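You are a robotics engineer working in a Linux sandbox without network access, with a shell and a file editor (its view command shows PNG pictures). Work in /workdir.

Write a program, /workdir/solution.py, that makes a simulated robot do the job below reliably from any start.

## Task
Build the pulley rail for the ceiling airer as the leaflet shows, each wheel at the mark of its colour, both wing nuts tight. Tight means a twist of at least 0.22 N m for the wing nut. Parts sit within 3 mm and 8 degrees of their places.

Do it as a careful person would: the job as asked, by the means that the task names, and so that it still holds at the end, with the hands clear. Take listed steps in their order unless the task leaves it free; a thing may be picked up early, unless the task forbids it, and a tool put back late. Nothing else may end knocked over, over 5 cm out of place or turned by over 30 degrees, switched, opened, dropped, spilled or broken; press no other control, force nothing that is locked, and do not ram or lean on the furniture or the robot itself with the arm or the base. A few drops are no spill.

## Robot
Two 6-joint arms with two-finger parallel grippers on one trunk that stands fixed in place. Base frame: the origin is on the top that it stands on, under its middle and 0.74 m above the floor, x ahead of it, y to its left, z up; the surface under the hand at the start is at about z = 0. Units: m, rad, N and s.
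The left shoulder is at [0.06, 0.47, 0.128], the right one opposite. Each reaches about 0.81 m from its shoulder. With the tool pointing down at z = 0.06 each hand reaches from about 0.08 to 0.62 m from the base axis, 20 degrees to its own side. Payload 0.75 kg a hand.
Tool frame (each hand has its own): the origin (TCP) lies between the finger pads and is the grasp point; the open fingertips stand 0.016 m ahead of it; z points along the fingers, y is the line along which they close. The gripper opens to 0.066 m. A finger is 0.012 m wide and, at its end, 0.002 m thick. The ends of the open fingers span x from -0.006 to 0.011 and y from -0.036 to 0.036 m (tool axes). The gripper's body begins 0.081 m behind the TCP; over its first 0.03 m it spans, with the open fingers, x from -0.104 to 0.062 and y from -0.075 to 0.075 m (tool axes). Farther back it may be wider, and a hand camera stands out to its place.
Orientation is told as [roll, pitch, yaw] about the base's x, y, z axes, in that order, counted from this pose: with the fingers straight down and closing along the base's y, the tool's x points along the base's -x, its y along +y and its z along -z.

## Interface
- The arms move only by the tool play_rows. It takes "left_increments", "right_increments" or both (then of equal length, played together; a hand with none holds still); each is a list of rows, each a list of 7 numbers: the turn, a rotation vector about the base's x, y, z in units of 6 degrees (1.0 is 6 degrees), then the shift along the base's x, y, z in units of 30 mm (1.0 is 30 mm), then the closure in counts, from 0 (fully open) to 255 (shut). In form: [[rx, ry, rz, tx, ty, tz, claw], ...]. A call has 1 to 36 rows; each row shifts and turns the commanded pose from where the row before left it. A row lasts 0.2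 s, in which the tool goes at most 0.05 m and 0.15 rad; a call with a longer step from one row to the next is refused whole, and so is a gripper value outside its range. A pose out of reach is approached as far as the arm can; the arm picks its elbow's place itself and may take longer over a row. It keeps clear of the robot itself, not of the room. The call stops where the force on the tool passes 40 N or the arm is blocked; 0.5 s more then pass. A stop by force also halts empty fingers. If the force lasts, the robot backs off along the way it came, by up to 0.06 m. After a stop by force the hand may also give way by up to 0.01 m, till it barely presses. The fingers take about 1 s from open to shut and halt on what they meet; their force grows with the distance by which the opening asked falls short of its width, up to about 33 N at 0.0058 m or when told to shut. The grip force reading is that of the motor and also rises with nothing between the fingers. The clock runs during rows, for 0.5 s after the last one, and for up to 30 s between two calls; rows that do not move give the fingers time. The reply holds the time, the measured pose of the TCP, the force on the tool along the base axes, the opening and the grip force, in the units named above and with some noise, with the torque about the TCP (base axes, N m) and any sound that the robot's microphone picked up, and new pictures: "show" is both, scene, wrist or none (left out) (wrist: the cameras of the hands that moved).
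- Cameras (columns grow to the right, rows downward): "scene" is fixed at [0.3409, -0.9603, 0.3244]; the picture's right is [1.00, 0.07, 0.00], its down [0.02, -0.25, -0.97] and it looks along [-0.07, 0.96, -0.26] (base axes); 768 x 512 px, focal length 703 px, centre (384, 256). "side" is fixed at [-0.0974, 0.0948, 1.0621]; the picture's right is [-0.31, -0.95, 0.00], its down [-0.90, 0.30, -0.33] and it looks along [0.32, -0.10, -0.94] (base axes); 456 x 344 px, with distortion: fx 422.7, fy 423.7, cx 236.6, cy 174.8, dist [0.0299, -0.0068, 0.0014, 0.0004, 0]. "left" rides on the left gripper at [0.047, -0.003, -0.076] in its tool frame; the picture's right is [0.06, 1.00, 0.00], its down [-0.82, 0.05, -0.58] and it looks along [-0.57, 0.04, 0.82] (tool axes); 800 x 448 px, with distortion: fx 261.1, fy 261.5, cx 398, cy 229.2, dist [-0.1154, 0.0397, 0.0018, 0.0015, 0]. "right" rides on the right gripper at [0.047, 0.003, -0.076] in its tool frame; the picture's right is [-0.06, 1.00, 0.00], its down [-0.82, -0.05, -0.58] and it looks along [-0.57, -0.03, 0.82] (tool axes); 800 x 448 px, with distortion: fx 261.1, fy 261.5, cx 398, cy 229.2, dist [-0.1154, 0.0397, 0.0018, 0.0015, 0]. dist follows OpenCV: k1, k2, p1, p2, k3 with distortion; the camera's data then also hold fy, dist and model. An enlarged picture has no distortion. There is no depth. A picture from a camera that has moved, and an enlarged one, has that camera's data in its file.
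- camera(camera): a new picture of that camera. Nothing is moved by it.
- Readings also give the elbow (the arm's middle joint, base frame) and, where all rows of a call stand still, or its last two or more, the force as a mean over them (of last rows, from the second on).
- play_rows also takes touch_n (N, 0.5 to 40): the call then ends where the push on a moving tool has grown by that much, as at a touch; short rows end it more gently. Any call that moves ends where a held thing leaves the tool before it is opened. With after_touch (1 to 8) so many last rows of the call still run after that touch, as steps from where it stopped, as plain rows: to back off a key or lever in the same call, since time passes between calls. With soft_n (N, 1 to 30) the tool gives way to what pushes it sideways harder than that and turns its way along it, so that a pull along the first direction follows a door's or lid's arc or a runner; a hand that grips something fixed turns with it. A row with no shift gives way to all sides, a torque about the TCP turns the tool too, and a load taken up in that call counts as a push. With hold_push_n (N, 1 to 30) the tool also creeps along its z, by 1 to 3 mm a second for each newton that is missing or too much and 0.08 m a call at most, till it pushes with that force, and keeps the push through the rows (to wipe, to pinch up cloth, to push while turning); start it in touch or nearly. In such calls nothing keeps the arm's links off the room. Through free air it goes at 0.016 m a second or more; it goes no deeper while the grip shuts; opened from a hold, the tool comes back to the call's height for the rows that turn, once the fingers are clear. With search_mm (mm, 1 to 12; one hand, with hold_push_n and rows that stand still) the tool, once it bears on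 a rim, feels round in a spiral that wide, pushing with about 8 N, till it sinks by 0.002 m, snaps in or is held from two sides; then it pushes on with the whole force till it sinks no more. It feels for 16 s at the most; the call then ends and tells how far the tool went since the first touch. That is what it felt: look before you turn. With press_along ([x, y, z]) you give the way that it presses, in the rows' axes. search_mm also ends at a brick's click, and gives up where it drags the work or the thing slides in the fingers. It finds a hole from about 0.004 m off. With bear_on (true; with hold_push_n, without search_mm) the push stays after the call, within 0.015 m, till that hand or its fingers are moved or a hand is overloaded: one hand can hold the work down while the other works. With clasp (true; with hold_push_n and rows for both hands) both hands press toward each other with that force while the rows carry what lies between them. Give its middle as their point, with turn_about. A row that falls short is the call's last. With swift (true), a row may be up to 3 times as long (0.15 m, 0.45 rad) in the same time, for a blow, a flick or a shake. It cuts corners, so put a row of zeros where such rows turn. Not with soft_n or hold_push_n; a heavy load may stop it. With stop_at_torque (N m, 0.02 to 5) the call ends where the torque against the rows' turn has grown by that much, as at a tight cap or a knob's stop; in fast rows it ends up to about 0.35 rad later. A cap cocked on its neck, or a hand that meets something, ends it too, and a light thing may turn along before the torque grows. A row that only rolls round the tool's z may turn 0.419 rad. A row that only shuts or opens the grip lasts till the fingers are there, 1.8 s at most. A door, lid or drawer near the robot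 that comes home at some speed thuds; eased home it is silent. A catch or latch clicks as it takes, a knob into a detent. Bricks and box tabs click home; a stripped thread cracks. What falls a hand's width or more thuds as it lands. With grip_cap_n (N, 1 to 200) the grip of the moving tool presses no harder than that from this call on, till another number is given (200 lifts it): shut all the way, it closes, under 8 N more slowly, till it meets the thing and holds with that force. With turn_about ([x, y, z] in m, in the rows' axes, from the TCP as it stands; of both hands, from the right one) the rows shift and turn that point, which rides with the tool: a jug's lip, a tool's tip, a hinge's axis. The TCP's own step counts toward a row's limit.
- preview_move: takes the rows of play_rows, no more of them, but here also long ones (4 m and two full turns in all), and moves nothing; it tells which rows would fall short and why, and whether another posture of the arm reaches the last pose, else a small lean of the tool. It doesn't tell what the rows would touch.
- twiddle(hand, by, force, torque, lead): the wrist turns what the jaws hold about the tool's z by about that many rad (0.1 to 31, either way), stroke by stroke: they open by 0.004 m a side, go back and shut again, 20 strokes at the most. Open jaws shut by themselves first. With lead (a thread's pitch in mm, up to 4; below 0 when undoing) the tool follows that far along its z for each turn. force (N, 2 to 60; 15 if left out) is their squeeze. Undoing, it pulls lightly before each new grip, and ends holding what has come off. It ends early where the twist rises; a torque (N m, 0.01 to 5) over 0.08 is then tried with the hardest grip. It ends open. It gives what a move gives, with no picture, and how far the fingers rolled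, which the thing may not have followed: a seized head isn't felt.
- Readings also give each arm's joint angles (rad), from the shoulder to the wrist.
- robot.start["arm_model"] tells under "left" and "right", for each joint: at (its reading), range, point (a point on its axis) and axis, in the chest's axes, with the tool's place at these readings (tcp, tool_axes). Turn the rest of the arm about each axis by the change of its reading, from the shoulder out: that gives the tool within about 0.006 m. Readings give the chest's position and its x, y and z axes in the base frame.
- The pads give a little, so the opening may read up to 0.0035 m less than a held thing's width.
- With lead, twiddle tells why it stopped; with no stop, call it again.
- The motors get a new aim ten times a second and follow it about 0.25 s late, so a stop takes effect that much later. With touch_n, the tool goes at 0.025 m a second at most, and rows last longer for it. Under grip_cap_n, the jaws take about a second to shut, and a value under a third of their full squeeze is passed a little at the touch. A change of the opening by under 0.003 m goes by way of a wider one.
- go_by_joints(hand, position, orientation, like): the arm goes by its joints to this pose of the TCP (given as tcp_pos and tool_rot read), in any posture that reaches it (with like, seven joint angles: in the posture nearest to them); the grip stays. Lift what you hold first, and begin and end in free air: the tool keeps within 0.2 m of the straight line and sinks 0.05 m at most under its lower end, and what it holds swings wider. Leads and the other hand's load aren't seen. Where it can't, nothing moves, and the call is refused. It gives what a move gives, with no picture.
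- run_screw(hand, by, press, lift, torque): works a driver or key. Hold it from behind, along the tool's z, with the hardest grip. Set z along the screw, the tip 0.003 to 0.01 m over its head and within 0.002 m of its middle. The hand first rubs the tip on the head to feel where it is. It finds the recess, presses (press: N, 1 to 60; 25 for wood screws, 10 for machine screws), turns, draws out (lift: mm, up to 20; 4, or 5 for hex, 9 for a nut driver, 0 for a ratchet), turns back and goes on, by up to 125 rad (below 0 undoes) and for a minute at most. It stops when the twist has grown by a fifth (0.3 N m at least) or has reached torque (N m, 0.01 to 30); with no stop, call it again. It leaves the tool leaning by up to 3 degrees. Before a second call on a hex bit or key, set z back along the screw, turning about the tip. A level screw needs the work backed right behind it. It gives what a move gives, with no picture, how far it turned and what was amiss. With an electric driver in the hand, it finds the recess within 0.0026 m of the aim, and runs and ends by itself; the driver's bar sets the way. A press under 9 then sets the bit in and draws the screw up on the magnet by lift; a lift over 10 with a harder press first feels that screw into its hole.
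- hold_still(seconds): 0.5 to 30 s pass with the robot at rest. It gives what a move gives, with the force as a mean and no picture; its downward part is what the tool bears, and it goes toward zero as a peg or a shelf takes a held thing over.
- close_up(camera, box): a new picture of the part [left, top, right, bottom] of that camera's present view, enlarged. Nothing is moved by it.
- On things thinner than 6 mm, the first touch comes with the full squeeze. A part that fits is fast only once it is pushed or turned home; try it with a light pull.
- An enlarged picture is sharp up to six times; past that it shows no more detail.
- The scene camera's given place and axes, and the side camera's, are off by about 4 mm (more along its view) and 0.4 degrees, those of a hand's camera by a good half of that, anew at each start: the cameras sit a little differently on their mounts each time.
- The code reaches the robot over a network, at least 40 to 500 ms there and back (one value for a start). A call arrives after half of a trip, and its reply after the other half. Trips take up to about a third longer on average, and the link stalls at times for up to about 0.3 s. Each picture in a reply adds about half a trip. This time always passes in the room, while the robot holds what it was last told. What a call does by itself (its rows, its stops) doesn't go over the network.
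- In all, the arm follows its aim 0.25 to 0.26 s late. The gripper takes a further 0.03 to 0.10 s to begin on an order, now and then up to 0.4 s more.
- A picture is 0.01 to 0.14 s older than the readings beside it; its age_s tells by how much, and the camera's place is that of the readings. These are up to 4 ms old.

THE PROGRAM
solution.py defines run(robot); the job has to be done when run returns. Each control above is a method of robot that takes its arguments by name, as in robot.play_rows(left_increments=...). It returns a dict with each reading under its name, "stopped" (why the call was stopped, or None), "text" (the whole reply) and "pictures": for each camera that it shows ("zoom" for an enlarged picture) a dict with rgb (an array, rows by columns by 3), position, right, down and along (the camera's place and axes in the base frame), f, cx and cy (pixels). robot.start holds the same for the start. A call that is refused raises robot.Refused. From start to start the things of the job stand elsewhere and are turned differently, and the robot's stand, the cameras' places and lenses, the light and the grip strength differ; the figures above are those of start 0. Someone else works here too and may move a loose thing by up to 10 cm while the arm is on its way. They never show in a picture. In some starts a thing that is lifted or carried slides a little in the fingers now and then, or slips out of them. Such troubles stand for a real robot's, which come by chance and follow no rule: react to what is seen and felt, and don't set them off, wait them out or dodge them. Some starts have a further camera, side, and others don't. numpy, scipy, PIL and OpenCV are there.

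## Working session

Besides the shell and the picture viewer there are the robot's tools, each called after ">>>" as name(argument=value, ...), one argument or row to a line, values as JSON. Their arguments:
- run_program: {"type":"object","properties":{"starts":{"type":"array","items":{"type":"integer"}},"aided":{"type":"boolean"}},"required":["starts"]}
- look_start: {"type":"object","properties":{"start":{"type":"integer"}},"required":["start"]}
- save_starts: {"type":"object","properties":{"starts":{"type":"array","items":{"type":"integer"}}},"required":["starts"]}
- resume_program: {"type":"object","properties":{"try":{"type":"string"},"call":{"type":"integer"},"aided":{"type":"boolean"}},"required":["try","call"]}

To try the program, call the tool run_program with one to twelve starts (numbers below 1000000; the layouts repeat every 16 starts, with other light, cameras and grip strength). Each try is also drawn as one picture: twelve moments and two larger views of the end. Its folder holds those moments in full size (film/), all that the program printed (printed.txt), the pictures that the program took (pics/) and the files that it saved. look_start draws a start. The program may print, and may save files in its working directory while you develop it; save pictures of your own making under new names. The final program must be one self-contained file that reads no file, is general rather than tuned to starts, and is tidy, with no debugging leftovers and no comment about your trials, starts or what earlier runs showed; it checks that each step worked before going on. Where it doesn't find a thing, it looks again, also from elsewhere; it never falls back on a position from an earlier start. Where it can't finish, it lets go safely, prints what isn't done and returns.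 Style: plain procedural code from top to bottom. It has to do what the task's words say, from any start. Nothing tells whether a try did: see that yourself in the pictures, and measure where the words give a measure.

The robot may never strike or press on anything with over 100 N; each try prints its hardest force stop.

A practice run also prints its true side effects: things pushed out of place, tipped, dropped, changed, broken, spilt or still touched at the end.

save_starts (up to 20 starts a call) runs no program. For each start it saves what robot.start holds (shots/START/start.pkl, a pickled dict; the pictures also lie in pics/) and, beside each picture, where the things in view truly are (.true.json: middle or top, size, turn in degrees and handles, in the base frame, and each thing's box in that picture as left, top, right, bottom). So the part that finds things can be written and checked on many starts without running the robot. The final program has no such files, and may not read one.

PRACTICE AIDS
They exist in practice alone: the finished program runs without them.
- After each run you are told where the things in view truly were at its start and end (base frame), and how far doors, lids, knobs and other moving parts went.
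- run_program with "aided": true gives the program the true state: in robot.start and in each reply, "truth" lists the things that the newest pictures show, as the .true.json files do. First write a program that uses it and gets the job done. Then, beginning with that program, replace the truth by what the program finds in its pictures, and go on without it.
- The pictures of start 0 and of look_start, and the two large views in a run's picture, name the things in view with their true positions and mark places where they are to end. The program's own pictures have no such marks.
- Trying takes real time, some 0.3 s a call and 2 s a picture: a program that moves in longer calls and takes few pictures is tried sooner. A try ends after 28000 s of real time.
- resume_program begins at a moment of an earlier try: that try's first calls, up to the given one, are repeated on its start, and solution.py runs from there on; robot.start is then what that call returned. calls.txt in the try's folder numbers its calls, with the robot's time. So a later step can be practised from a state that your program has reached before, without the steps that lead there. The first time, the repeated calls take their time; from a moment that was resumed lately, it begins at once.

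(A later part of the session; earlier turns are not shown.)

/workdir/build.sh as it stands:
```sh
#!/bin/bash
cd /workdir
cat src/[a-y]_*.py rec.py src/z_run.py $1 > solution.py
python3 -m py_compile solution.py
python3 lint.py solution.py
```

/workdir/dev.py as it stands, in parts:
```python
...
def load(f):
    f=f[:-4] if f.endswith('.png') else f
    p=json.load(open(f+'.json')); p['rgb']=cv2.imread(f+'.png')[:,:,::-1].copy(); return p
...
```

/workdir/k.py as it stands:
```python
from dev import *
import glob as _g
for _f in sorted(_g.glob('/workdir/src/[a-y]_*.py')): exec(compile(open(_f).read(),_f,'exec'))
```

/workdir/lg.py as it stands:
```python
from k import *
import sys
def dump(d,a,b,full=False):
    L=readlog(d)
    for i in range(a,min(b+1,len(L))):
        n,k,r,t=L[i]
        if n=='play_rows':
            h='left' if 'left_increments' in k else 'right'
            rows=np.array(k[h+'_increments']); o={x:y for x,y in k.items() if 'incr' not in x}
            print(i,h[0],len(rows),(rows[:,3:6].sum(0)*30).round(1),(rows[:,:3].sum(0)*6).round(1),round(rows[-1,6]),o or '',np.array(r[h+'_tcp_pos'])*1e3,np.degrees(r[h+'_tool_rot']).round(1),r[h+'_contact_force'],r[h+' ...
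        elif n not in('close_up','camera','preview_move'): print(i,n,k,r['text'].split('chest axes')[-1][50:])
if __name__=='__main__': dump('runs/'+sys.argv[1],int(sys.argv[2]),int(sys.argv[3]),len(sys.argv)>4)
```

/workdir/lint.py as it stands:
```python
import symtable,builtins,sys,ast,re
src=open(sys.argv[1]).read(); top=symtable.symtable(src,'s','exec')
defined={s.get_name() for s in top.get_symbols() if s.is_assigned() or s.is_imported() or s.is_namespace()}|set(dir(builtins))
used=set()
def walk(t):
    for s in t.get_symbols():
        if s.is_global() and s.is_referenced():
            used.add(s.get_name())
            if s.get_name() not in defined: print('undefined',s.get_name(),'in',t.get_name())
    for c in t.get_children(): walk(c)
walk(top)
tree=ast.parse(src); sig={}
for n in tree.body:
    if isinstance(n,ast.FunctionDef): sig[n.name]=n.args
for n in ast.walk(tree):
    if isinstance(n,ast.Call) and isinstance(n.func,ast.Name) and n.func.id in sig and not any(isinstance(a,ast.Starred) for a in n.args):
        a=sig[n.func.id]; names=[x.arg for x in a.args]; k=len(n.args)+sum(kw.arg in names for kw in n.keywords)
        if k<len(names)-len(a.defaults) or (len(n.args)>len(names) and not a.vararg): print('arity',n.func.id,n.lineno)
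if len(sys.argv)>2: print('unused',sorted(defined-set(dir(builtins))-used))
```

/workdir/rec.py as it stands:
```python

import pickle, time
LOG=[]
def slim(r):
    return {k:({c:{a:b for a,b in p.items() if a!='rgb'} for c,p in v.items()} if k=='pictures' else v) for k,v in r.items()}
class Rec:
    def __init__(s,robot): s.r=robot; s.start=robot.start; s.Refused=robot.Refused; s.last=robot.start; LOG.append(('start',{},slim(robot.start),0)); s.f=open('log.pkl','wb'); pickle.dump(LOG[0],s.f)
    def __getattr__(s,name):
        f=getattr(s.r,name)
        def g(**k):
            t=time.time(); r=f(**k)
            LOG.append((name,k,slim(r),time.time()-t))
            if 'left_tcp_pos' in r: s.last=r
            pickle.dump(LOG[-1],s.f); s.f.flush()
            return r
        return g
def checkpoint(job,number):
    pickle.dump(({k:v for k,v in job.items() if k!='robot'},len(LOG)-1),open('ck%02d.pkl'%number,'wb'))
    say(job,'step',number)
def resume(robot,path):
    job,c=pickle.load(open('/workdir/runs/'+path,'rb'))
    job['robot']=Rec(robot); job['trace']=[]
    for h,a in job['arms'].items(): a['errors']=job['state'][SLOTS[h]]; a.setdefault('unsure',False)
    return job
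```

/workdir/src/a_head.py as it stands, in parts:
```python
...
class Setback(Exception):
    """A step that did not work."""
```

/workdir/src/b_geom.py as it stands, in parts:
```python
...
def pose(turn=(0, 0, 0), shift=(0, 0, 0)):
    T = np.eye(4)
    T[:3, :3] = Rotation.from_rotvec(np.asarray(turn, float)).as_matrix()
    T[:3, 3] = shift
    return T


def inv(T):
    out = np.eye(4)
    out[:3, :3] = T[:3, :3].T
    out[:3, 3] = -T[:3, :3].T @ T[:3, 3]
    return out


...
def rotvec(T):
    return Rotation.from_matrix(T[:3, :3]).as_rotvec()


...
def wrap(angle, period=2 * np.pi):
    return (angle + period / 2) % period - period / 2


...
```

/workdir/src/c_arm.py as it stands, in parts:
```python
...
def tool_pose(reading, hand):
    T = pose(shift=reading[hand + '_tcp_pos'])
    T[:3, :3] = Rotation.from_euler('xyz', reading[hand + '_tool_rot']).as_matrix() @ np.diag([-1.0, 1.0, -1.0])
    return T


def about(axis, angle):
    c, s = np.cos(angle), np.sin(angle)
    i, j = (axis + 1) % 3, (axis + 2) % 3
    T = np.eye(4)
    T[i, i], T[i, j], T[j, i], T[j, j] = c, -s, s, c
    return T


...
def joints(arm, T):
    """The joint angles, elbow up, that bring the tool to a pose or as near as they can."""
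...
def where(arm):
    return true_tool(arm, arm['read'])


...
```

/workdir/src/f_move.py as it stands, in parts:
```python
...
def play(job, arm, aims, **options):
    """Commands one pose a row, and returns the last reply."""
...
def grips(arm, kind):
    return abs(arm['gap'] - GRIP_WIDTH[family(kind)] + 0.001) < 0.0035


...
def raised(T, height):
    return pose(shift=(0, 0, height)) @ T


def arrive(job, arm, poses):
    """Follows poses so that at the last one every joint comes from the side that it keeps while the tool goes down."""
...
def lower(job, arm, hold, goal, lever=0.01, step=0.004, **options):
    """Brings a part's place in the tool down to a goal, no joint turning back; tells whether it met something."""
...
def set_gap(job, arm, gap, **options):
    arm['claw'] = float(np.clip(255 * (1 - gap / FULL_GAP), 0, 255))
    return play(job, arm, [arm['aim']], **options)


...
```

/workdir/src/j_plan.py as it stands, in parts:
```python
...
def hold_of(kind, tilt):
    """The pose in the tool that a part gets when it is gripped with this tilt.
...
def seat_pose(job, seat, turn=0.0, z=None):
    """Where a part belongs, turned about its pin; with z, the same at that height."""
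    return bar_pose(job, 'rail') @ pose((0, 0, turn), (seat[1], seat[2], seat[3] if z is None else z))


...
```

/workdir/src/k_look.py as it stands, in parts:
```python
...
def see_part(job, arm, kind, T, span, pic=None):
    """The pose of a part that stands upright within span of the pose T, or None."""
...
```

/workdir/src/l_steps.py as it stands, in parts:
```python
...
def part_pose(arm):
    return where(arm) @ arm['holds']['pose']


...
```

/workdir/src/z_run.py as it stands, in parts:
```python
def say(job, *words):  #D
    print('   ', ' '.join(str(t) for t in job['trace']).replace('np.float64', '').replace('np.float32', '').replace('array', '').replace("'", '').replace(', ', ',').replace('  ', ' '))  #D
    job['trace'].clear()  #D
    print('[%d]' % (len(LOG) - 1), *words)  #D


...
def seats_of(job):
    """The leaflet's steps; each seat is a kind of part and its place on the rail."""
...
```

View /workdir/runs/023_start4/film.png

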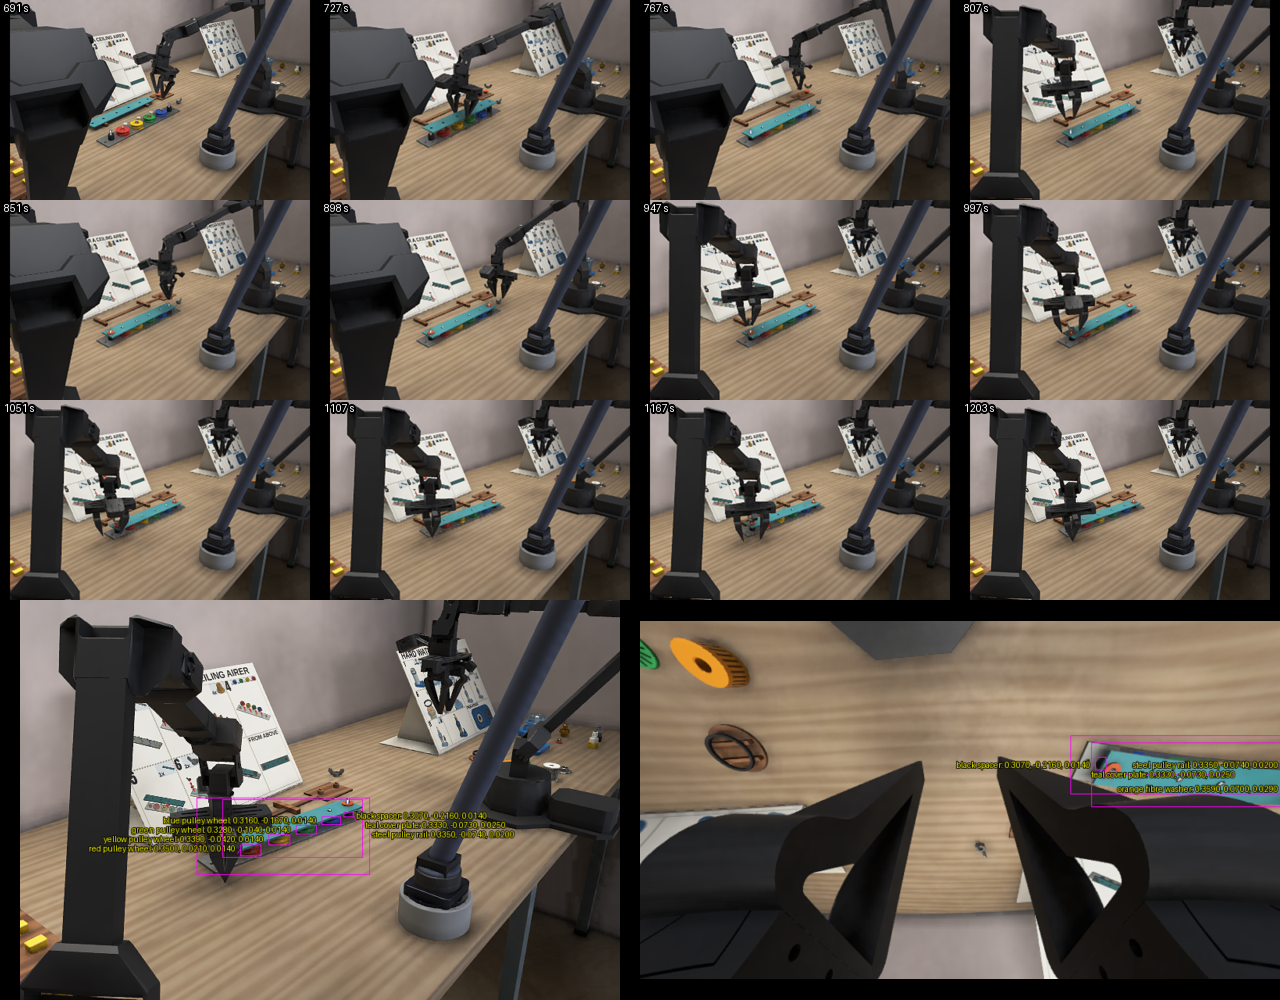

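```bash
cd /workdir && cat > x6.py <<'EOF'
def roll(job, arm, angle, step, **options):
    n = int(np.ceil(abs(angle)/step))
    aims = [arm['aim'] @ about(2, angle*k/n) for k in range(1, n+1)]
    return play(job, arm, aims + aims[-1:], **options)
def run(robot):
    job=resume(robot,'022_start4/ck21.pkl')
    seats=seats_of(job); seat=seats[16]; arm=job['arms']['left']; h='left'
    r=job['robot'].hold_still(seconds=1); print((tool_pose(r,h)-arm['read'])[:3,3]*1e3, r['left_finger_gap'])
    turn=np.arctan2(*part_pose(arm)[1::-1,0])-job['state'][32]
    hold=arm['holds']['pose']
    def show(tag):
        r=job['robot'].last; print(tag,((where(arm)@hold)[:3,3]-seat_pose(job,seat)[:3,3]).round(4)*1e3,r[h+'_contact_force'],r[h+'_torque'][2],'q5 %.2f %.3f'%(joints(arm,arm['read'])[5],(joints(arm,arm['aim'])-joints(arm,arm['read']))[5]),r[h+'_finger_gap'],r['stopped'] or '',r.get('sound',''))
    try:
        lower(job,arm,hold,seat_pose(job,seat,turn,0.0375),step=0.0015); show('low')
        z=0.040
        for k in range(20):
            a=2.7-joints(arm,arm['aim'])[5]
            r=roll(job,arm,a,0.12,stop_at_torque=0.25); show('fwd')
            if r['stopped']: break
            z-=a/2/np.pi*0.00125
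            nut=where(arm)@hold; yaw=np.arctan2(nut[1,0],nut[0,0])+np.pi
            arm['holds']=None; hold=hold_of('nut',0)
            set_gap(job,arm,0.052)
            goal=pose((0,0,yaw),(*nut[:2,3],z))
            arrive(job,arm,[raised(where(arm),0.012),raised(goal,0.014)@inv(hold)])
            s=see_part(job,arm,'nut',goal,0.005)
            if s is None: raise Setback('lost')
            print('   nut %.1f'%(z*1e3-31),((s-seat_pose(job,seat))[:3,3]*1e3).round(1),np.degrees(rotvec(inv(goal)@s)).round(1))
            goal=pose((0,0,yaw+wrap(np.arctan2(s[1,0],s[0,0])-yaw,np.pi)),(*s[:2,3],max(z,0.031)+0.002))
            lower(job,arm,hold,raised(goal,0.003)); lower(job,arm,hold,goal)
            set_gap(job,arm,0); show('grip')
            if not grips(arm,'nut'): raise Setback('grip')
        job['robot'].hold_still(seconds=1); show('still')
        checkpoint(job,22)
    except Setback as e: say(job,'Not done',e)
EOF
./build.sh x6.py
```

```text
(no output)
```

>>> resume_program(
  try="022_start4",
  call=526,
)

```text
start 4: the program ran to its end; ended at 1227 s after 88 calls; force stops 0; side effects: airer nut0 is still touched; picture: runs/024_start4/film.png
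truly, at the start (base frame, m): steel pulley rail middle [0.309, -0.031, 0.02], turned -93.0 degrees; white guide roller middle [0.157, -0.335, 0.009], turned 56.0 degrees; white guide roller middle [0.061, -0.274, 0.009], turned 166.0 degrees; white guide roller middle [0.219, -0.249, 0.009], turned -132.0 degrees; brass bush middle [0.202, -0.093, 0.009], turned -98.0 degrees; red pulley wheel middle [0.223, 0.189, 0.007], turned -71.0 degrees; brass bush middle [0.206, 0.014, 0.009], turned -152.0 degrees; yellow pulley wheel middle [0.205, 0.076, 0.007], turned 169.0 degrees; brass bush middle [0.415, 0.16, 0.009], turned -143.0 degrees; green pulley wheel middle [0.316, 0.241, 0.007], turned -81.0 degrees; brass bush middle [0.196, 0.269, 0.009], turned 178.0 degrees; blue pulley wheel middle [0.098, 0.13, 0.007], turned 71.0 degrees; teal cover plate middle [0.43, -0.05, 0.014], turned -90.0 degrees; black spacer middle [0.146, -0.056, 0.009], turned 167.0 degrees; orange fibre washer middle [0.43, -0.268, 0.016], turned -90.0 degrees; black spacer middle [0.357, -0.44, 0.009], turned -56.0 degrees
truly, at the end (base frame, m): steel pulley rail middle [0.28, -0.009, 0.02], turned -84.0 degrees; red pulley wheel middle [0.268, 0.087, 0.014], turned -63.0 degrees; yellow pulley wheel middle [0.274, 0.023, 0.014], turned 177.0 degrees; green pulley wheel middle [0.282, -0.041, 0.014], turned -103.0 degrees; brass bush middle [0.268, 0.087, 0.014], turned -174.0 degrees; blue pulley wheel middle [0.288, -0.105, 0.014], turned 50.0 degrees; teal cover plate middle [0.278, -0.008, 0.025], turned -84.0 degrees; black spacer middle [0.263, 0.135, 0.014], turned -153.0 degrees; orange fibre washer middle [0.262, 0.136, 0.029], turned -9.0 degrees; black spacer middle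 [0.293, -0.153, 0.014], turned -3.0 degrees; orange fibre washer middle [0.293, -0.154, 0.029], turned -100.0 degrees; wing nut middle [0.263, 0.135, 0.041], turned -49.0 degrees; wing nut middle [0.473, -0.397, 0.01], turned 30.0 degrees; yellow hanger peg middle [0.282, 0.415, 0.039], turned -90.0 degrees; yellow hanger peg middle [0.236, 0.415, 0.039], turned -90.0 degrees; yellow hanger peg middle [0.328, 0.415, 0.039], turned -90.0 degrees
   2.3   7.1] [-1.9, 1.1, 0.1] 0.1 q5 2.70 0.001 0.0158  
   nut 6.5 [-13.6   4.6   6.2] [-0.   0.2 -2. ]
grip [-14.3   4.9   8.4] [0.2, 0.8, 4.6] 0.09 q5 -0.44 -0.001 0.0157  
fwd [-13.3   3.9   7.9] [0.1, 0.2, 0.7] 0.11 q5 2.70 0.000 0.0156  
   nut 5.8 [-17.2   5.8   5.5] [ 0.   0.3 -2.1]
grip [-18.2   6.5   5.6] [0.2, 0.6, 1.4] 0.05 q5 -0.40 -0.001 0.0154  
fwd [-18.2   5.2   5.1] [0.0, -1.5, 0.4] 0.07 q5 2.70 -0.001 0.0151  
   nut 5.2 [-22.2   8.1   5. ] [-0.   0.2  4.7]
grip [-22.6   7.8   6.5] [1.7, 0.1, 5.2] -0.05 q5 -0.54 -0.006 0.0159  
fwd [-21.4   6.7   5.8] [-0.6, 1.1, 0.5] 0.11 q5 2.70 0.004 0.0159  
   nut 4.6 [-24.3   8.7   4.2] [-0.  -0.1 -3.7]
grip [-25.8  10.    4.4] [0.6, -0.3, 3.6] -0.03 q5 -0.44 0.006 0.015  
fwd [-25.9   7.7   3.9] [-1.3, 0.5, 0.7] 0.12 q5 2.70 0.002 0.0148  
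   nut 4.0 [-31.3  11.4   3.6] [0.1 0.4 3.5]
grip [-31.   11.3   5.2] [1.5, -0.8, 5.1] 0.07 q5 -0.52 0.001 0.0158  
fwd [-32.1  11.3   4.6] [-0.3, 1.0, -0.3] 0.11 q5 2.70 -0.003 0.0158  
   nut 3.3 [-35.1  13.1   3.3] [-0.1  0.2  6.1]
grip [-36.6  13.9   4.1] [0.4, 1.6, 1.5] -0.05 q5 -0.56 -0.000 0.0153  
fwd [-36.5  12.5   3.5] [1.3, -1.7, -0.3] 0.12 q5 2.71 -0.005 0.0147  
   nut 2.7 [-41.8  16.1   2.3] [-0.2  0.2  3.7]
grip [-43.5  17.1   3.8] [0.7, -0.5, 3.7] 0.02 q5 -0.52 -0.009 0.0153  
fwd [-43.1  15.4   3.4] [0.4, -1.4, 0.9] 0.09 q5 2.70 0.002 0.0147  
   nut 2.0 [-48.   19.1   2. ] [-0.   0.3  6. ]
grip [-48.2  19.1   3.3] [0.6, 1.3, 3.4] 0.05 q5 -0.57 -0.000 0.0159  
fwd [-49.4  19.3   2.8] [-0.5, 1.5, 0.6] 0.18 q5 2.69 0.006 0.0154  
   nut 1.4 [-50.9  20.6   1.4] [-0.   0.2 13.6]
grip [-51.3  20.4   1.7] [0.5, -1.4, 2.1] 0.11 q5 -0.69 0.003 0.0159  
fwd [-50.3  22.5   1.3] [-1.0, 1.2, -1.6] 0.02 q5 0.27 0.000 0.0158 stopped in row 9 (left hand): the torque grew by the amount asked; the commanded pose is now the measured one 
still [-50.3  22.5   1.3] [-0.2, 1.6, -1.2] 0.07 q5 0.27 0.000 0.0158  
    (see,(0.82),([-3. , 2.5,-0.3]),([0.2,0. ])) (see,(0.76),([-2.5, 1.8,-0.2]),([ 0.2,-0.1])) (see,(0.8),([-4.6, 3. ,-0.4]),([ 0.2,-0. ])) (see,(0.81),([-3.2, 2.3,-0.3]),([ 0.2,-0.1])) (see,(0.83),([-3.8, 1.9,-0.4]),([ 0.2,-0.2])) (see,(0.83),([-3.9, 2.9,-0.2]),([ 0.2,-0.1])) (see,(0.67),([-2.8, 2. ,-0.4]),([-0. , 0.1])) (see,(0.78),([-5.4, 3.7,-0.3]),([ 0.3,-0.3])) (see,(0.65),([-2.9, 1.9,-0. ]),([ 0.3,-0.1])) (see,(0.87),([-5.3, 3.6,-0.4]),([0.3,0. ])) (see,(0.85),([-4.9, 3.7,-0. ]),([ 0.2,-0.1])) (see,(0.86),([-1.5, 1.3, 0. ]),([ 0.1,-0.1]))
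[88] step 22
```

```bash
cd /workdir && head -16 runs/024_start4/printed.txt | cut -c1-200; python3 lg.py 024_start4 8 24 | cut -c1-220;  python3 lg.py 024_start4 78 90 | cut -c1-220; ls runs/024_start4/pics | tail -4
```

```text
[-0.5  0.4 -0.7] 0.0159
low [-1.1  0.2  9.4] [-0.6, 2.5, 9.9] -0.04 q5 -0.47 -0.006 0.0159  
fwd [ 2.2 -2.3  8.4] [0.2, 0.7, 3.6] 0.06 q5 2.69 0.005 0.0159  
   nut 8.4 [-0.9  0.2  8.1] [-0.1  0.1  1.4]
grip [-1.1 -0.   9.6] [0.6, 0.1, 4.4] -0.02 q5 -0.42 0.002 0.0159  
fwd [-1.4 -0.9  8.7] [0.0, 0.0, 0.1] 0.08 q5 2.69 0.006 0.0159  
   nut 7.7 [-3.9  0.9  7.5] [0.  0.3 1.9]
grip [-4.7  1.3  8.6] [1.6, -0.2, 4.0] 0.07 q5 -0.46 0.004 0.016  
fwd [-4.2 -0.3  8. ] [1.2, -2.2, 1.4] 0.1 q5 2.70 0.003 0.0153  
   nut 7.1 [-8.8  2.6  6.7] [-0.1  0.2  5.7]
grip [-9.7  2.5  7.5] [0.0, 0.8, 2.3] 0.07 q5 -0.56 -0.002 0.0158  
fwd [-10.4   2.3   7.1] [-1.9, 1.1, 0.1] 0.1 q5 2.70 0.001 0.0158  
   nut 6.5 [-13.6   4.6   6.2] [-0.   0.2 -2. ]
grip [-14.3   4.9   8.4] [0.2, 0.8, 4.6] 0.09 q5 -0.44 -0.001 0.0157  
fwd [-13.3   3.9   7.9] [0.1, 0.2, 0.7] 0.11 q5 2.70 0.000 0.0156  
   nut 5.8 [-17.2   5.8   5.5] [ 0.   0.3 -2.1]
8 l 4 [-2.   0.2 -4.1] [-0.1 -0.1 -0.2] 54  [310.4 115.1  59.6] [ -0.4  -0.2 -30.2] [0.7, -0.8, 1.8] -0.02 51.8 
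9 l 1 [0. 0. 0.] [0. 0. 0.] 255  [310.7 115.6  59.5] [ -0.3  -0.1 -30.2] [0.6, 0.1, 4.4] -0.02 15.9 
10 l 28 [0. 0. 0.] [   0.3   -3.5 -178.9] 255 {'stop_at_torque': 0.25} [310.4 114.8  58.7] [  0.7   0.2 151.3] [0.0, 0.0, 0.1] 0.08 15.9 
11 l 1 [0. 0. 0.] [0. 0. 0.] 54  [309.5 115.2  58.3] [  0.7  -0.1 151. ] [0.2, 0.0, 0.9] 0.05 51.9 
12 l 34 [ 3.5  0.4 12.7] [ -2.5   9.3 181.2] 54  [314.4 114.7  72.6] [ -0.7  -0.4 -27.2] [0.8, -0.5, 1.7] 0.06 51.9 
14 l 5 [ -6.5   1.8 -10. ] [ 0.4  0.2 -0.5] 54  [308.6 116.2  63.5] [ -0.4   0.1 -27.9] [1.7, -0.9, 1.8] 0.07 51.9 
15 l 4 [-0.7  0.3 -3.8] [-0.1 -0.1 -0. ] 54  [307.1 116.4  58.8] [ -0.4   0.1 -28. ] [0.8, 0.2, 2.4] 0.03 51.9 
16 l 1 [0. 0. 0.] [0. 0. 0.] 255  [307.1 116.9  58.5] [ -0.3   0.2 -28.1] [1.6, -0.2, 4.0] 0.07 16.0 
17 l 28 [0. 0. 0.] [  -0.2   -3.  -181.1] 255 {'stop_at_torque': 0.25} [307.6 115.4  58. ] [  0.8   0.1 151. ] [1.2, -2.2, 1.4] 0.1 15.3 
18 l 1 [0. 0. 0.] [0. 0. 0.] 54  [307.  116.1  57.6] [  0.6  -0.2 150.8] [-0.1, 0.2, 0.8] 0.03 52.3 
19 l 34 [ 2.5 -0.  12.2] [ -1.4   7.9 180. ] 54  [311.1 115.   71.5] [ -0.3   0.2 -29.4] [0.4, 1.3, 1.2] -0.06 52.3 
21 l 5 [ -7.9   3.  -10.3] [0.6 0.4 6.2] 54  [302.7 118.6  59.7] [  0.1   0.9 -23.5] [2.4, -1.4, 2.0] -0.03 52.3 
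22 l 4 [ 0.4 -0.5 -1.3] [-0.3 -0.2  0.3] 54  [302.6 117.9  59.1] [  0.    0.7 -22.9] [1.3, -1.5, 2.2] 0.0 52.3 
23 l 1 [0. 0. 0.] [0. 0. 0.] 255  [302.2 118.   57.4] [  0.    0.7 -22.9] [0.0, 0.8, 2.3] 0.07 15.8 
24 l 29 [0. 0. 0.] [  -0.9   -1.8 -187. ] 255 {'stop_at_torque': 0.25} [301.6 117.8  57. ] [  0.3  -0.9 150.4] [-1.9, 1.1, 0.1] 0.1 15.8 
78 l 4 [-0.7 -1.5 -1.8] [-0.2 -0.3 -0. ] 54  [263.5 134.9  53.9] [ -0.4   0.3 -26.3] [1.3, 0.3, 2.3] -0.01 51.5 
79 l 1 [0. 0. 0.] [0. 0. 0.] 255  [263.5 134.8  53.1] [ -0.1   0.  -26.2] [0.6, 1.3, 3.4] 0.05 15.9 
80 l 29 [0. 0. 0.] [  -0.    -1.7 -187.1] 255 {'stop_at_torque': 0.25} [262.5 134.9  52.6] [  0.1  -0.8 147.3] [-0.5, 1.5, 0.6] 0.18 15.4 
81 l 1 [0. 0. 0.] [0. 0. 0.] 54  [262.7 134.8  52.3] [  0.1  -0.7 146.8] [2.1, -2.0, 1.9] 0.07 51.5 
82 l 34 [ 1.2  3.  10.3] [ -0.8   6.  180.5] 54  [264.3 137.8  63.6] [ -0.3   0.3 -32.6] [0.4, 1.6, 0.7] -0.02 51.5 
84 l 4 [-3.4 -1.5 -7.4] [-0.3 -0.1 13.5] 54  [260.7 136.   57. ] [ -0.3   0.  -19.1] [1.3, 0.3, 2.9] -0.03 51.5 
85 l 4 [ 0.1  0.3 -3.8] [-0.  -0.1 -0. ] 54  [260.6 136.1  53. ] [ -0.3   0.1 -19.1] [0.7, 0.1, 1.9] -0.04 51.5 
86 l 1 [0. 0. 0.] [0. 0. 0.] 255  [260.4 136.2  51.5] [ -0.4  -0.1 -19.1] [0.5, -1.4, 2.1] 0.11 15.9 
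87 l 30 [0. 0. 0.] [   0.4   -2.6 -194.2] 255 {'stop_at_torque': 0.25} [261.5 138.2  51.1] [ -0.4  -0.1 -73.5] [-1.0, 1.2, -1.6] 0.02 15.8 in row 9 (
88 hold_still {'seconds': 1} 0]]
663_zoom.json
663_zoom.png
670_zoom.json
670_zoom.png
```

```bash
cd /workdir && cat > x6.py <<'EOF'
def roll(job, arm, angle, step, **options):
    n = int(np.ceil(abs(angle)/step))
    aims = [arm['aim'] @ about(2, angle*k/n) for k in range(1, n+1)]
    return play(job, arm, aims + aims[-1:], **options)
def run(robot):
    job=resume(robot,'022_start4/ck21.pkl')
    seats=seats_of(job); seat=seats[16]; arm=job['arms']['left']; h='left'
    r=job['robot'].hold_still(seconds=1)
    turn=np.arctan2(*part_pose(arm)[1::-1,0])-job['state'][32]
    hold=arm['holds']['pose']
    def show(tag):
        r=job['robot'].last; print(tag,((where(arm)@hold)[:3,3]-seat_pose(job,seat)[:3,3]).round(4)*1e3,r[h+'_contact_force'],r[h+'_torque'][2],'q5 %.3f %.3f'%(joints(arm,arm['read'])[5],(joints(arm,arm['aim'])-joints(arm,arm['read']))[5]),r[h+'_finger_gap'],(r['stopped'] or '')[:18],r.get('sound',''))
    try:
        lower(job,arm,hold,seat_pose(job,seat,turn,0.0375),step=0.0015); show('low')
        before=part_pose(arm); aside=0.0
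        for k in range(20):
            a=2.7-joints(arm,arm['aim'])[5]
            r=roll(job,arm,a,0.12,stop_at_torque=0.12)
            if r['stopped'] or k>9: show('fwd')
            if r['stopped']: break
            nut=where(arm)@hold; yaw=np.arctan2(nut[1,0],nut[0,0])+np.pi
            arm['holds']=None
            set_gap(job,arm,0.052)
            goal=pose((0,0,yaw),before[:3,3])
            arrive(job,arm,[raised(where(arm),0.012),raised(goal,0.014)@inv(hold)])
            s=see_part(job,arm,'nut',goal,0.007)
            if s is None: raise Setback('lost')
            d=where(arm)[:3,:3].T@(s-before)[:3,3]
            aside=np.clip(aside+0.35*d[0],0,0.005); hold=pose(shift=(aside,0,0))@hold_of('nut',0); before=s
            print('   nut',((s-seat_pose(job,seat))[:3,3]*1e3).round(1),np.degrees(rotvec(inv(goal)@s)).round(1)[2],(d*1e3).round(1),round(aside*1e3,1))
            goal=pose((0,0,yaw+wrap(np.arctan2(s[1,0],s[0,0])-yaw,np.pi)),s[:3,3]+(0,0,0.0005))
            lower(job,arm,hold,raised(goal,0.003)); lower(job,arm,hold,goal)
            set_gap(job,arm,0)
            if not grips(arm,'nut'): raise Setback('grip')
        for k in range(40):
            step=0.1 if abs(job['robot'].last[h+'_torque'][2])<0.2 and k<10 else 0.02
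            T=arm['aim']@about(2,step)
            r=play(job,arm,[T]*4); show('step')
            if r[h+'_torque'][2]>0.6: break
        checkpoint(job,22)
    except Setback as e: say(job,'Not done',e)
    job['trace'].clear()
EOF
./build.sh x6.py
```

```text
(no output)
```

>>> resume_program(
  try="022_start4",
  call=526,
)

```text
start 4: the program ran to its end; ended at 1280 s after 115 calls; force stops 0; side effects: airer nut0 is still touched; picture: runs/025_start4/film.png
truly, at the start (base frame, m): steel pulley rail middle [0.309, -0.031, 0.02], turned -93.0 degrees; white guide roller middle [0.157, -0.335, 0.009], turned 56.0 degrees; white guide roller middle [0.061, -0.274, 0.009], turned 166.0 degrees; white guide roller middle [0.219, -0.249, 0.009], turned -132.0 degrees; brass bush middle [0.202, -0.093, 0.009], turned -98.0 degrees; red pulley wheel middle [0.223, 0.189, 0.007], turned -71.0 degrees; brass bush middle [0.206, 0.014, 0.009], turned -152.0 degrees; yellow pulley wheel middle [0.205, 0.076, 0.007], turned 169.0 degrees; brass bush middle [0.415, 0.16, 0.009], turned -143.0 degrees; green pulley wheel middle [0.316, 0.241, 0.007], turned -81.0 degrees; brass bush middle [0.196, 0.269, 0.009], turned 178.0 degrees; blue pulley wheel middle [0.098, 0.13, 0.007], turned 71.0 degrees; teal cover plate middle [0.43, -0.05, 0.014], turned -90.0 degrees; black spacer middle [0.146, -0.056, 0.009], turned 167.0 degrees; orange fibre washer middle [0.43, -0.268, 0.016], turned -90.0 degrees; black spacer middle [0.357, -0.44, 0.009], turned -56.0 degrees
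truly, at the end (base frame, m): steel pulley rail middle [0.304, -0.026, 0.02], turned -91.0 degrees; red pulley wheel middle [0.304, 0.07, 0.014], turned -70.0 degrees; yellow pulley wheel middle [0.302, 0.006, 0.014], turned 170.0 degrees; green pulley wheel middle [0.301, -0.058, 0.014], turned -110.0 degrees; blue pulley wheel middle [0.299, -0.122, 0.014], turned 43.0 degrees; teal cover plate middle [0.302, -0.026, 0.025], turned -92.0 degrees; black spacer middle [0.305, 0.119, 0.014], turned -160.0 degrees; orange fibre washer middle [0.305, 0.119, 0.029], turned -17.0 degrees; black spacer middle [0.297, -0.171, 0.014], turned -10.0 degrees; orange fibre washer middle [0.298, -0.172, 0.029], turned -107.0 degrees; wing nut middle [0.306, 0.119, 0.041], turned -66.0 degrees; wing nut middle [0.473, -0.397, 0.01], turned 30.0 degrees; yellow hanger peg middle [0.328, 0.415, 0.039], turned -90.0 degrees; yellow hanger peg middle [0.282, 0.415, 0.039], turned -90.0 degrees; yellow hanger peg middle [0.236, 0.415, 0.039], turned -90.0 degrees; wooden parts rest middle [0.426, -0.14, 0.009], turned -92.0 degrees
pped in row 5 ( 
step [-8.6  2.9  1.5] [0.1, -1.7, -0.3] 0.23 q5 0.067 0.016 0.0156  
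step [-8.7  3.   1.5] [1.0, -0.7, -2.8] 0.17 q5 0.086 0.017 0.0157  
step [-8.7  3.4  1.5] [-0.2, -1.2, 2.6] 0.16 q5 0.191 0.012 0.0159  
step [-8.6  2.7  1.4] [-1.4, 1.6, -2.2] 0.03 q5 0.299 0.004 0.0158  
step [-8.6  3.   1.4] [-0.9, -0.4, -2.5] 0.22 q5 0.397 0.006 0.0156  
step [-8.6  3.   1.4] [-2.1, 1.4, -3.9] 0.23 q5 0.415 0.008 0.0156  
step [-8.6  3.   1.4] [-1.6, 1.1, -4.3] 0.27 q5 0.436 0.007 0.0156  
step [-8.6  3.1  1.4] [-1.8, 1.2, -3.8] 0.25 q5 0.453 0.010 0.0156  
step [-8.5  3.1  1.3] [-1.8, 1.9, -1.2] 0.25 q5 0.478 0.005 0.0156  
step [-8.5  3.1  1.3] [0.4, -1.7, 2.6] 0.25 q5 0.495 0.008 0.0154  
step [-8.5  3.1  1.3] [-2.8, 1.5, -1.8] 0.23 q5 0.512 0.011 0.0154  
step [-8.5  3.1  1.3] [-2.5, 1.0, -2.2] 0.31 q5 0.535 0.008 0.0154  
step [-8.5  3.   1.6] [-0.6, -1.9, 2.7] 0.27 q5 0.561 0.002 0.0154  
step [-8.4  3.   1.6] [-3.1, 1.8, -0.9] 0.3 q5 0.576 0.007 0.0154  
step [-8.4  3.   1.6] [-3.2, 1.7, -2.5] 0.29 q5 0.594 0.009 0.0154  
step [-8.3  2.9  1.6] [-2.9, 3.1, -3.3] 0.3 q5 0.618 0.005 0.0154  
step [-8.2  2.9  1.6] [0.7, -3.0, -0.1] 0.34 q5 0.634 0.008 0.0154  
step [-8.2  2.9  1.6] [0.4, -1.8, 0.1] 0.36 q5 0.657 0.006 0.0154  
step [-8.2  2.9  1.6] [-0.3, -2.1, 2.4] 0.38 q5 0.672 0.011 0.0154  
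step [-8.1  2.9  1.6] [-0.2, -2.0, 0.6] 0.38 q5 0.695 0.008 0.0155  
step [-8.1  3.   1.7] [-2.4, 1.7, -4.0] 0.41 q5 0.719 0.004 0.0155  
step [-7.9  2.9  1.6] [0.9, -2.6, 0.6] 0.43 q5 0.735 0.008 0.0155  
step [-7.8  3.   1.7] [-2.6, 1.0, -4.0] 0.46 q5 0.754 0.009 0.0155  
step [-7.7  3.   1.7] [-2.4, 0.8, -1.3] 0.48 q5 0.776 0.007 0.0155  
step [-7.6  3.   1.7] [-2.4, 1.8, -2.2] 0.45 q5 0.793 0.010 0.0155  
step [-7.5  3.   1.7] [-0.3, -1.6, 0.7] 0.49 q5 0.816 0.007 0.0159  
step [-6.7  3.8  1.4] [-2.5, 0.8, -3.9] 0.55 q5 0.839 0.003 0.0159  
step [-6.6  3.7  1.4] [-0.4, -1.6, 1.9] 0.61 q5 0.860 0.003 0.0159  
    (see,(0.83),([ 0.1, 0.2,-1.3]),([0.,0.])) (see,(0.8),([-5. , 0.9,-0.6]),([ 0.4,-0.1])) (see,(0.85),([-3. , 1.1,-0.6]),([0.4,0.1])) (see,(0.67),([-0. , 0. ,-0.8]),([ 0.2,-0. ])) (see,(0.83),([ 0.1, 0.1,-0.3]),([0.6,0.3])) (see,(0.65),([-0.1,-0.2,-1.2]),([ 0.3,-0. ])) (see,(0.81),([ 0.1, 0.1,-0.4]),([0.3,0.1])) (see,(0.83),([-0.1, 0. ,-0.5]),([ 0.2,-0.1])) (see,(0.72),([ 0. ,-0.1,-0.6]),([0.3,0. ])) (see,(0.69),([-0. , 0.1,-0.6]),([ 0.1,-0.4])) (see,(0.83),([-0. ,-0.1,-0.5]),([0.4,0.2])) (see,(0.83),([-0.5, 0.4,-0.5]),([ 0.3,-0.2]))
[115] step 22
```

```bash
cd /workdir && head -20 runs/025_start4/printed.txt | cut -c1-200; python3 - <<'EOF'
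import pickle,numpy as np
s=pickle.load(open('shots/4/start.pkl','rb'))
for h in ('left','right'):
    m=s['arm_model'][h]; print({k:np.round(v,4).tolist() for k,v in m.items() if k in('tcp','tool_axes')}, np.round(m['point'][-1],4), np.round(m['axis'][-1],4))
EOF
```

```text
low [-1.1  0.2  9.4] [-0.6, 2.5, 9.9] -0.03 q5 -0.470 -0.006 0.0159  
   nut [-1.   0.4  8.1] 1.5 [0.1 0.2 1.3] 0.0
   nut [-6.   1.3  7.5] 5.3 [ 4.8 -1.9  0.6] 1.7
   nut [-9.1  2.3  6.9] 8.3 [ 3.1 -0.8  0.6] 2.8
   nut [-9.1  2.4  6.1] 4.1 [0.  0.  0.8] 2.8
   nut [-9.   2.5  5.8] -4.8 [-0.   0.1  0.3] 2.8
   nut [-9.2  2.3  4.6] 2.9 [ 0.  -0.2  1.2] 2.8
   nut [-9.   2.4  4.2] -3.3 [-0.   0.1  0.4] 2.8
   nut [-9.1  2.5  3.7] -2.2 [ 0.1 -0.   0.5] 2.8
   nut [-9.1  2.3  3.1] -1.8 [-0.1 -0.1  0.6] 2.8
   nut [-9.1  2.5  2.5] 3.3 [0.1 0.1 0.6] 2.8
fwd [-5.6 -0.4  0.8] [-0.2, 0.6, 3.1] 0.06 q5 2.706 -0.006 0.0159  
   nut [-9.2  2.4  1.9] -2.4 [-0.  -0.1  0.5] 2.8
fwd [-5.2  0.  -1.2] [-0.8, 1.1, -0.1] 0.13 q5 2.699 0.001 0.0157  
   nut [-9.7  2.8  1.4] 2.9 [0.6 0.  0.5] 3.0
fwd [-8.8  3.   1.5] [1.9, -0.9, 0.3] -0.12 q5 -0.017 0.000 0.0157 stopped in row 5 ( 
step [-8.6  2.9  1.5] [0.1, -1.7, -0.3] 0.23 q5 0.067 0.016 0.0156  
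step [-8.7  3.   1.5] [1.0, -0.7, -2.8] 0.17 q5 0.086 0.017 0.0157  
step [-8.7  3.4  1.5] [-0.2, -1.2, 2.6] 0.16 q5 0.191 0.012 0.0159  
step [-8.6  2.7  1.4] [-1.4, 1.6, -2.2] 0.03 q5 0.299 0.004 0.0158  
{'tcp': [0.3394, 0.0941, 0.077], 'tool_axes': [[-0.9999, 0.0065, 0.0143], [0.0068, 0.9998, 0.0183], [-0.0142, 0.0184, -0.9997]]} [0.3407 0.0924 0.172 ] [ 0.015  -0.0184  0.9997]
{'tcp': [0.3891, -0.2722, 0.0789], 'tool_axes': [[-0.9998, -0.0032, 0.0172], [-0.0034, 0.9999, -0.0099], [-0.0172, -0.0099, -0.9998]]} [ 0.3907 -0.2713  0.1739] [-0.018  -0.0099 -0.9998]
```

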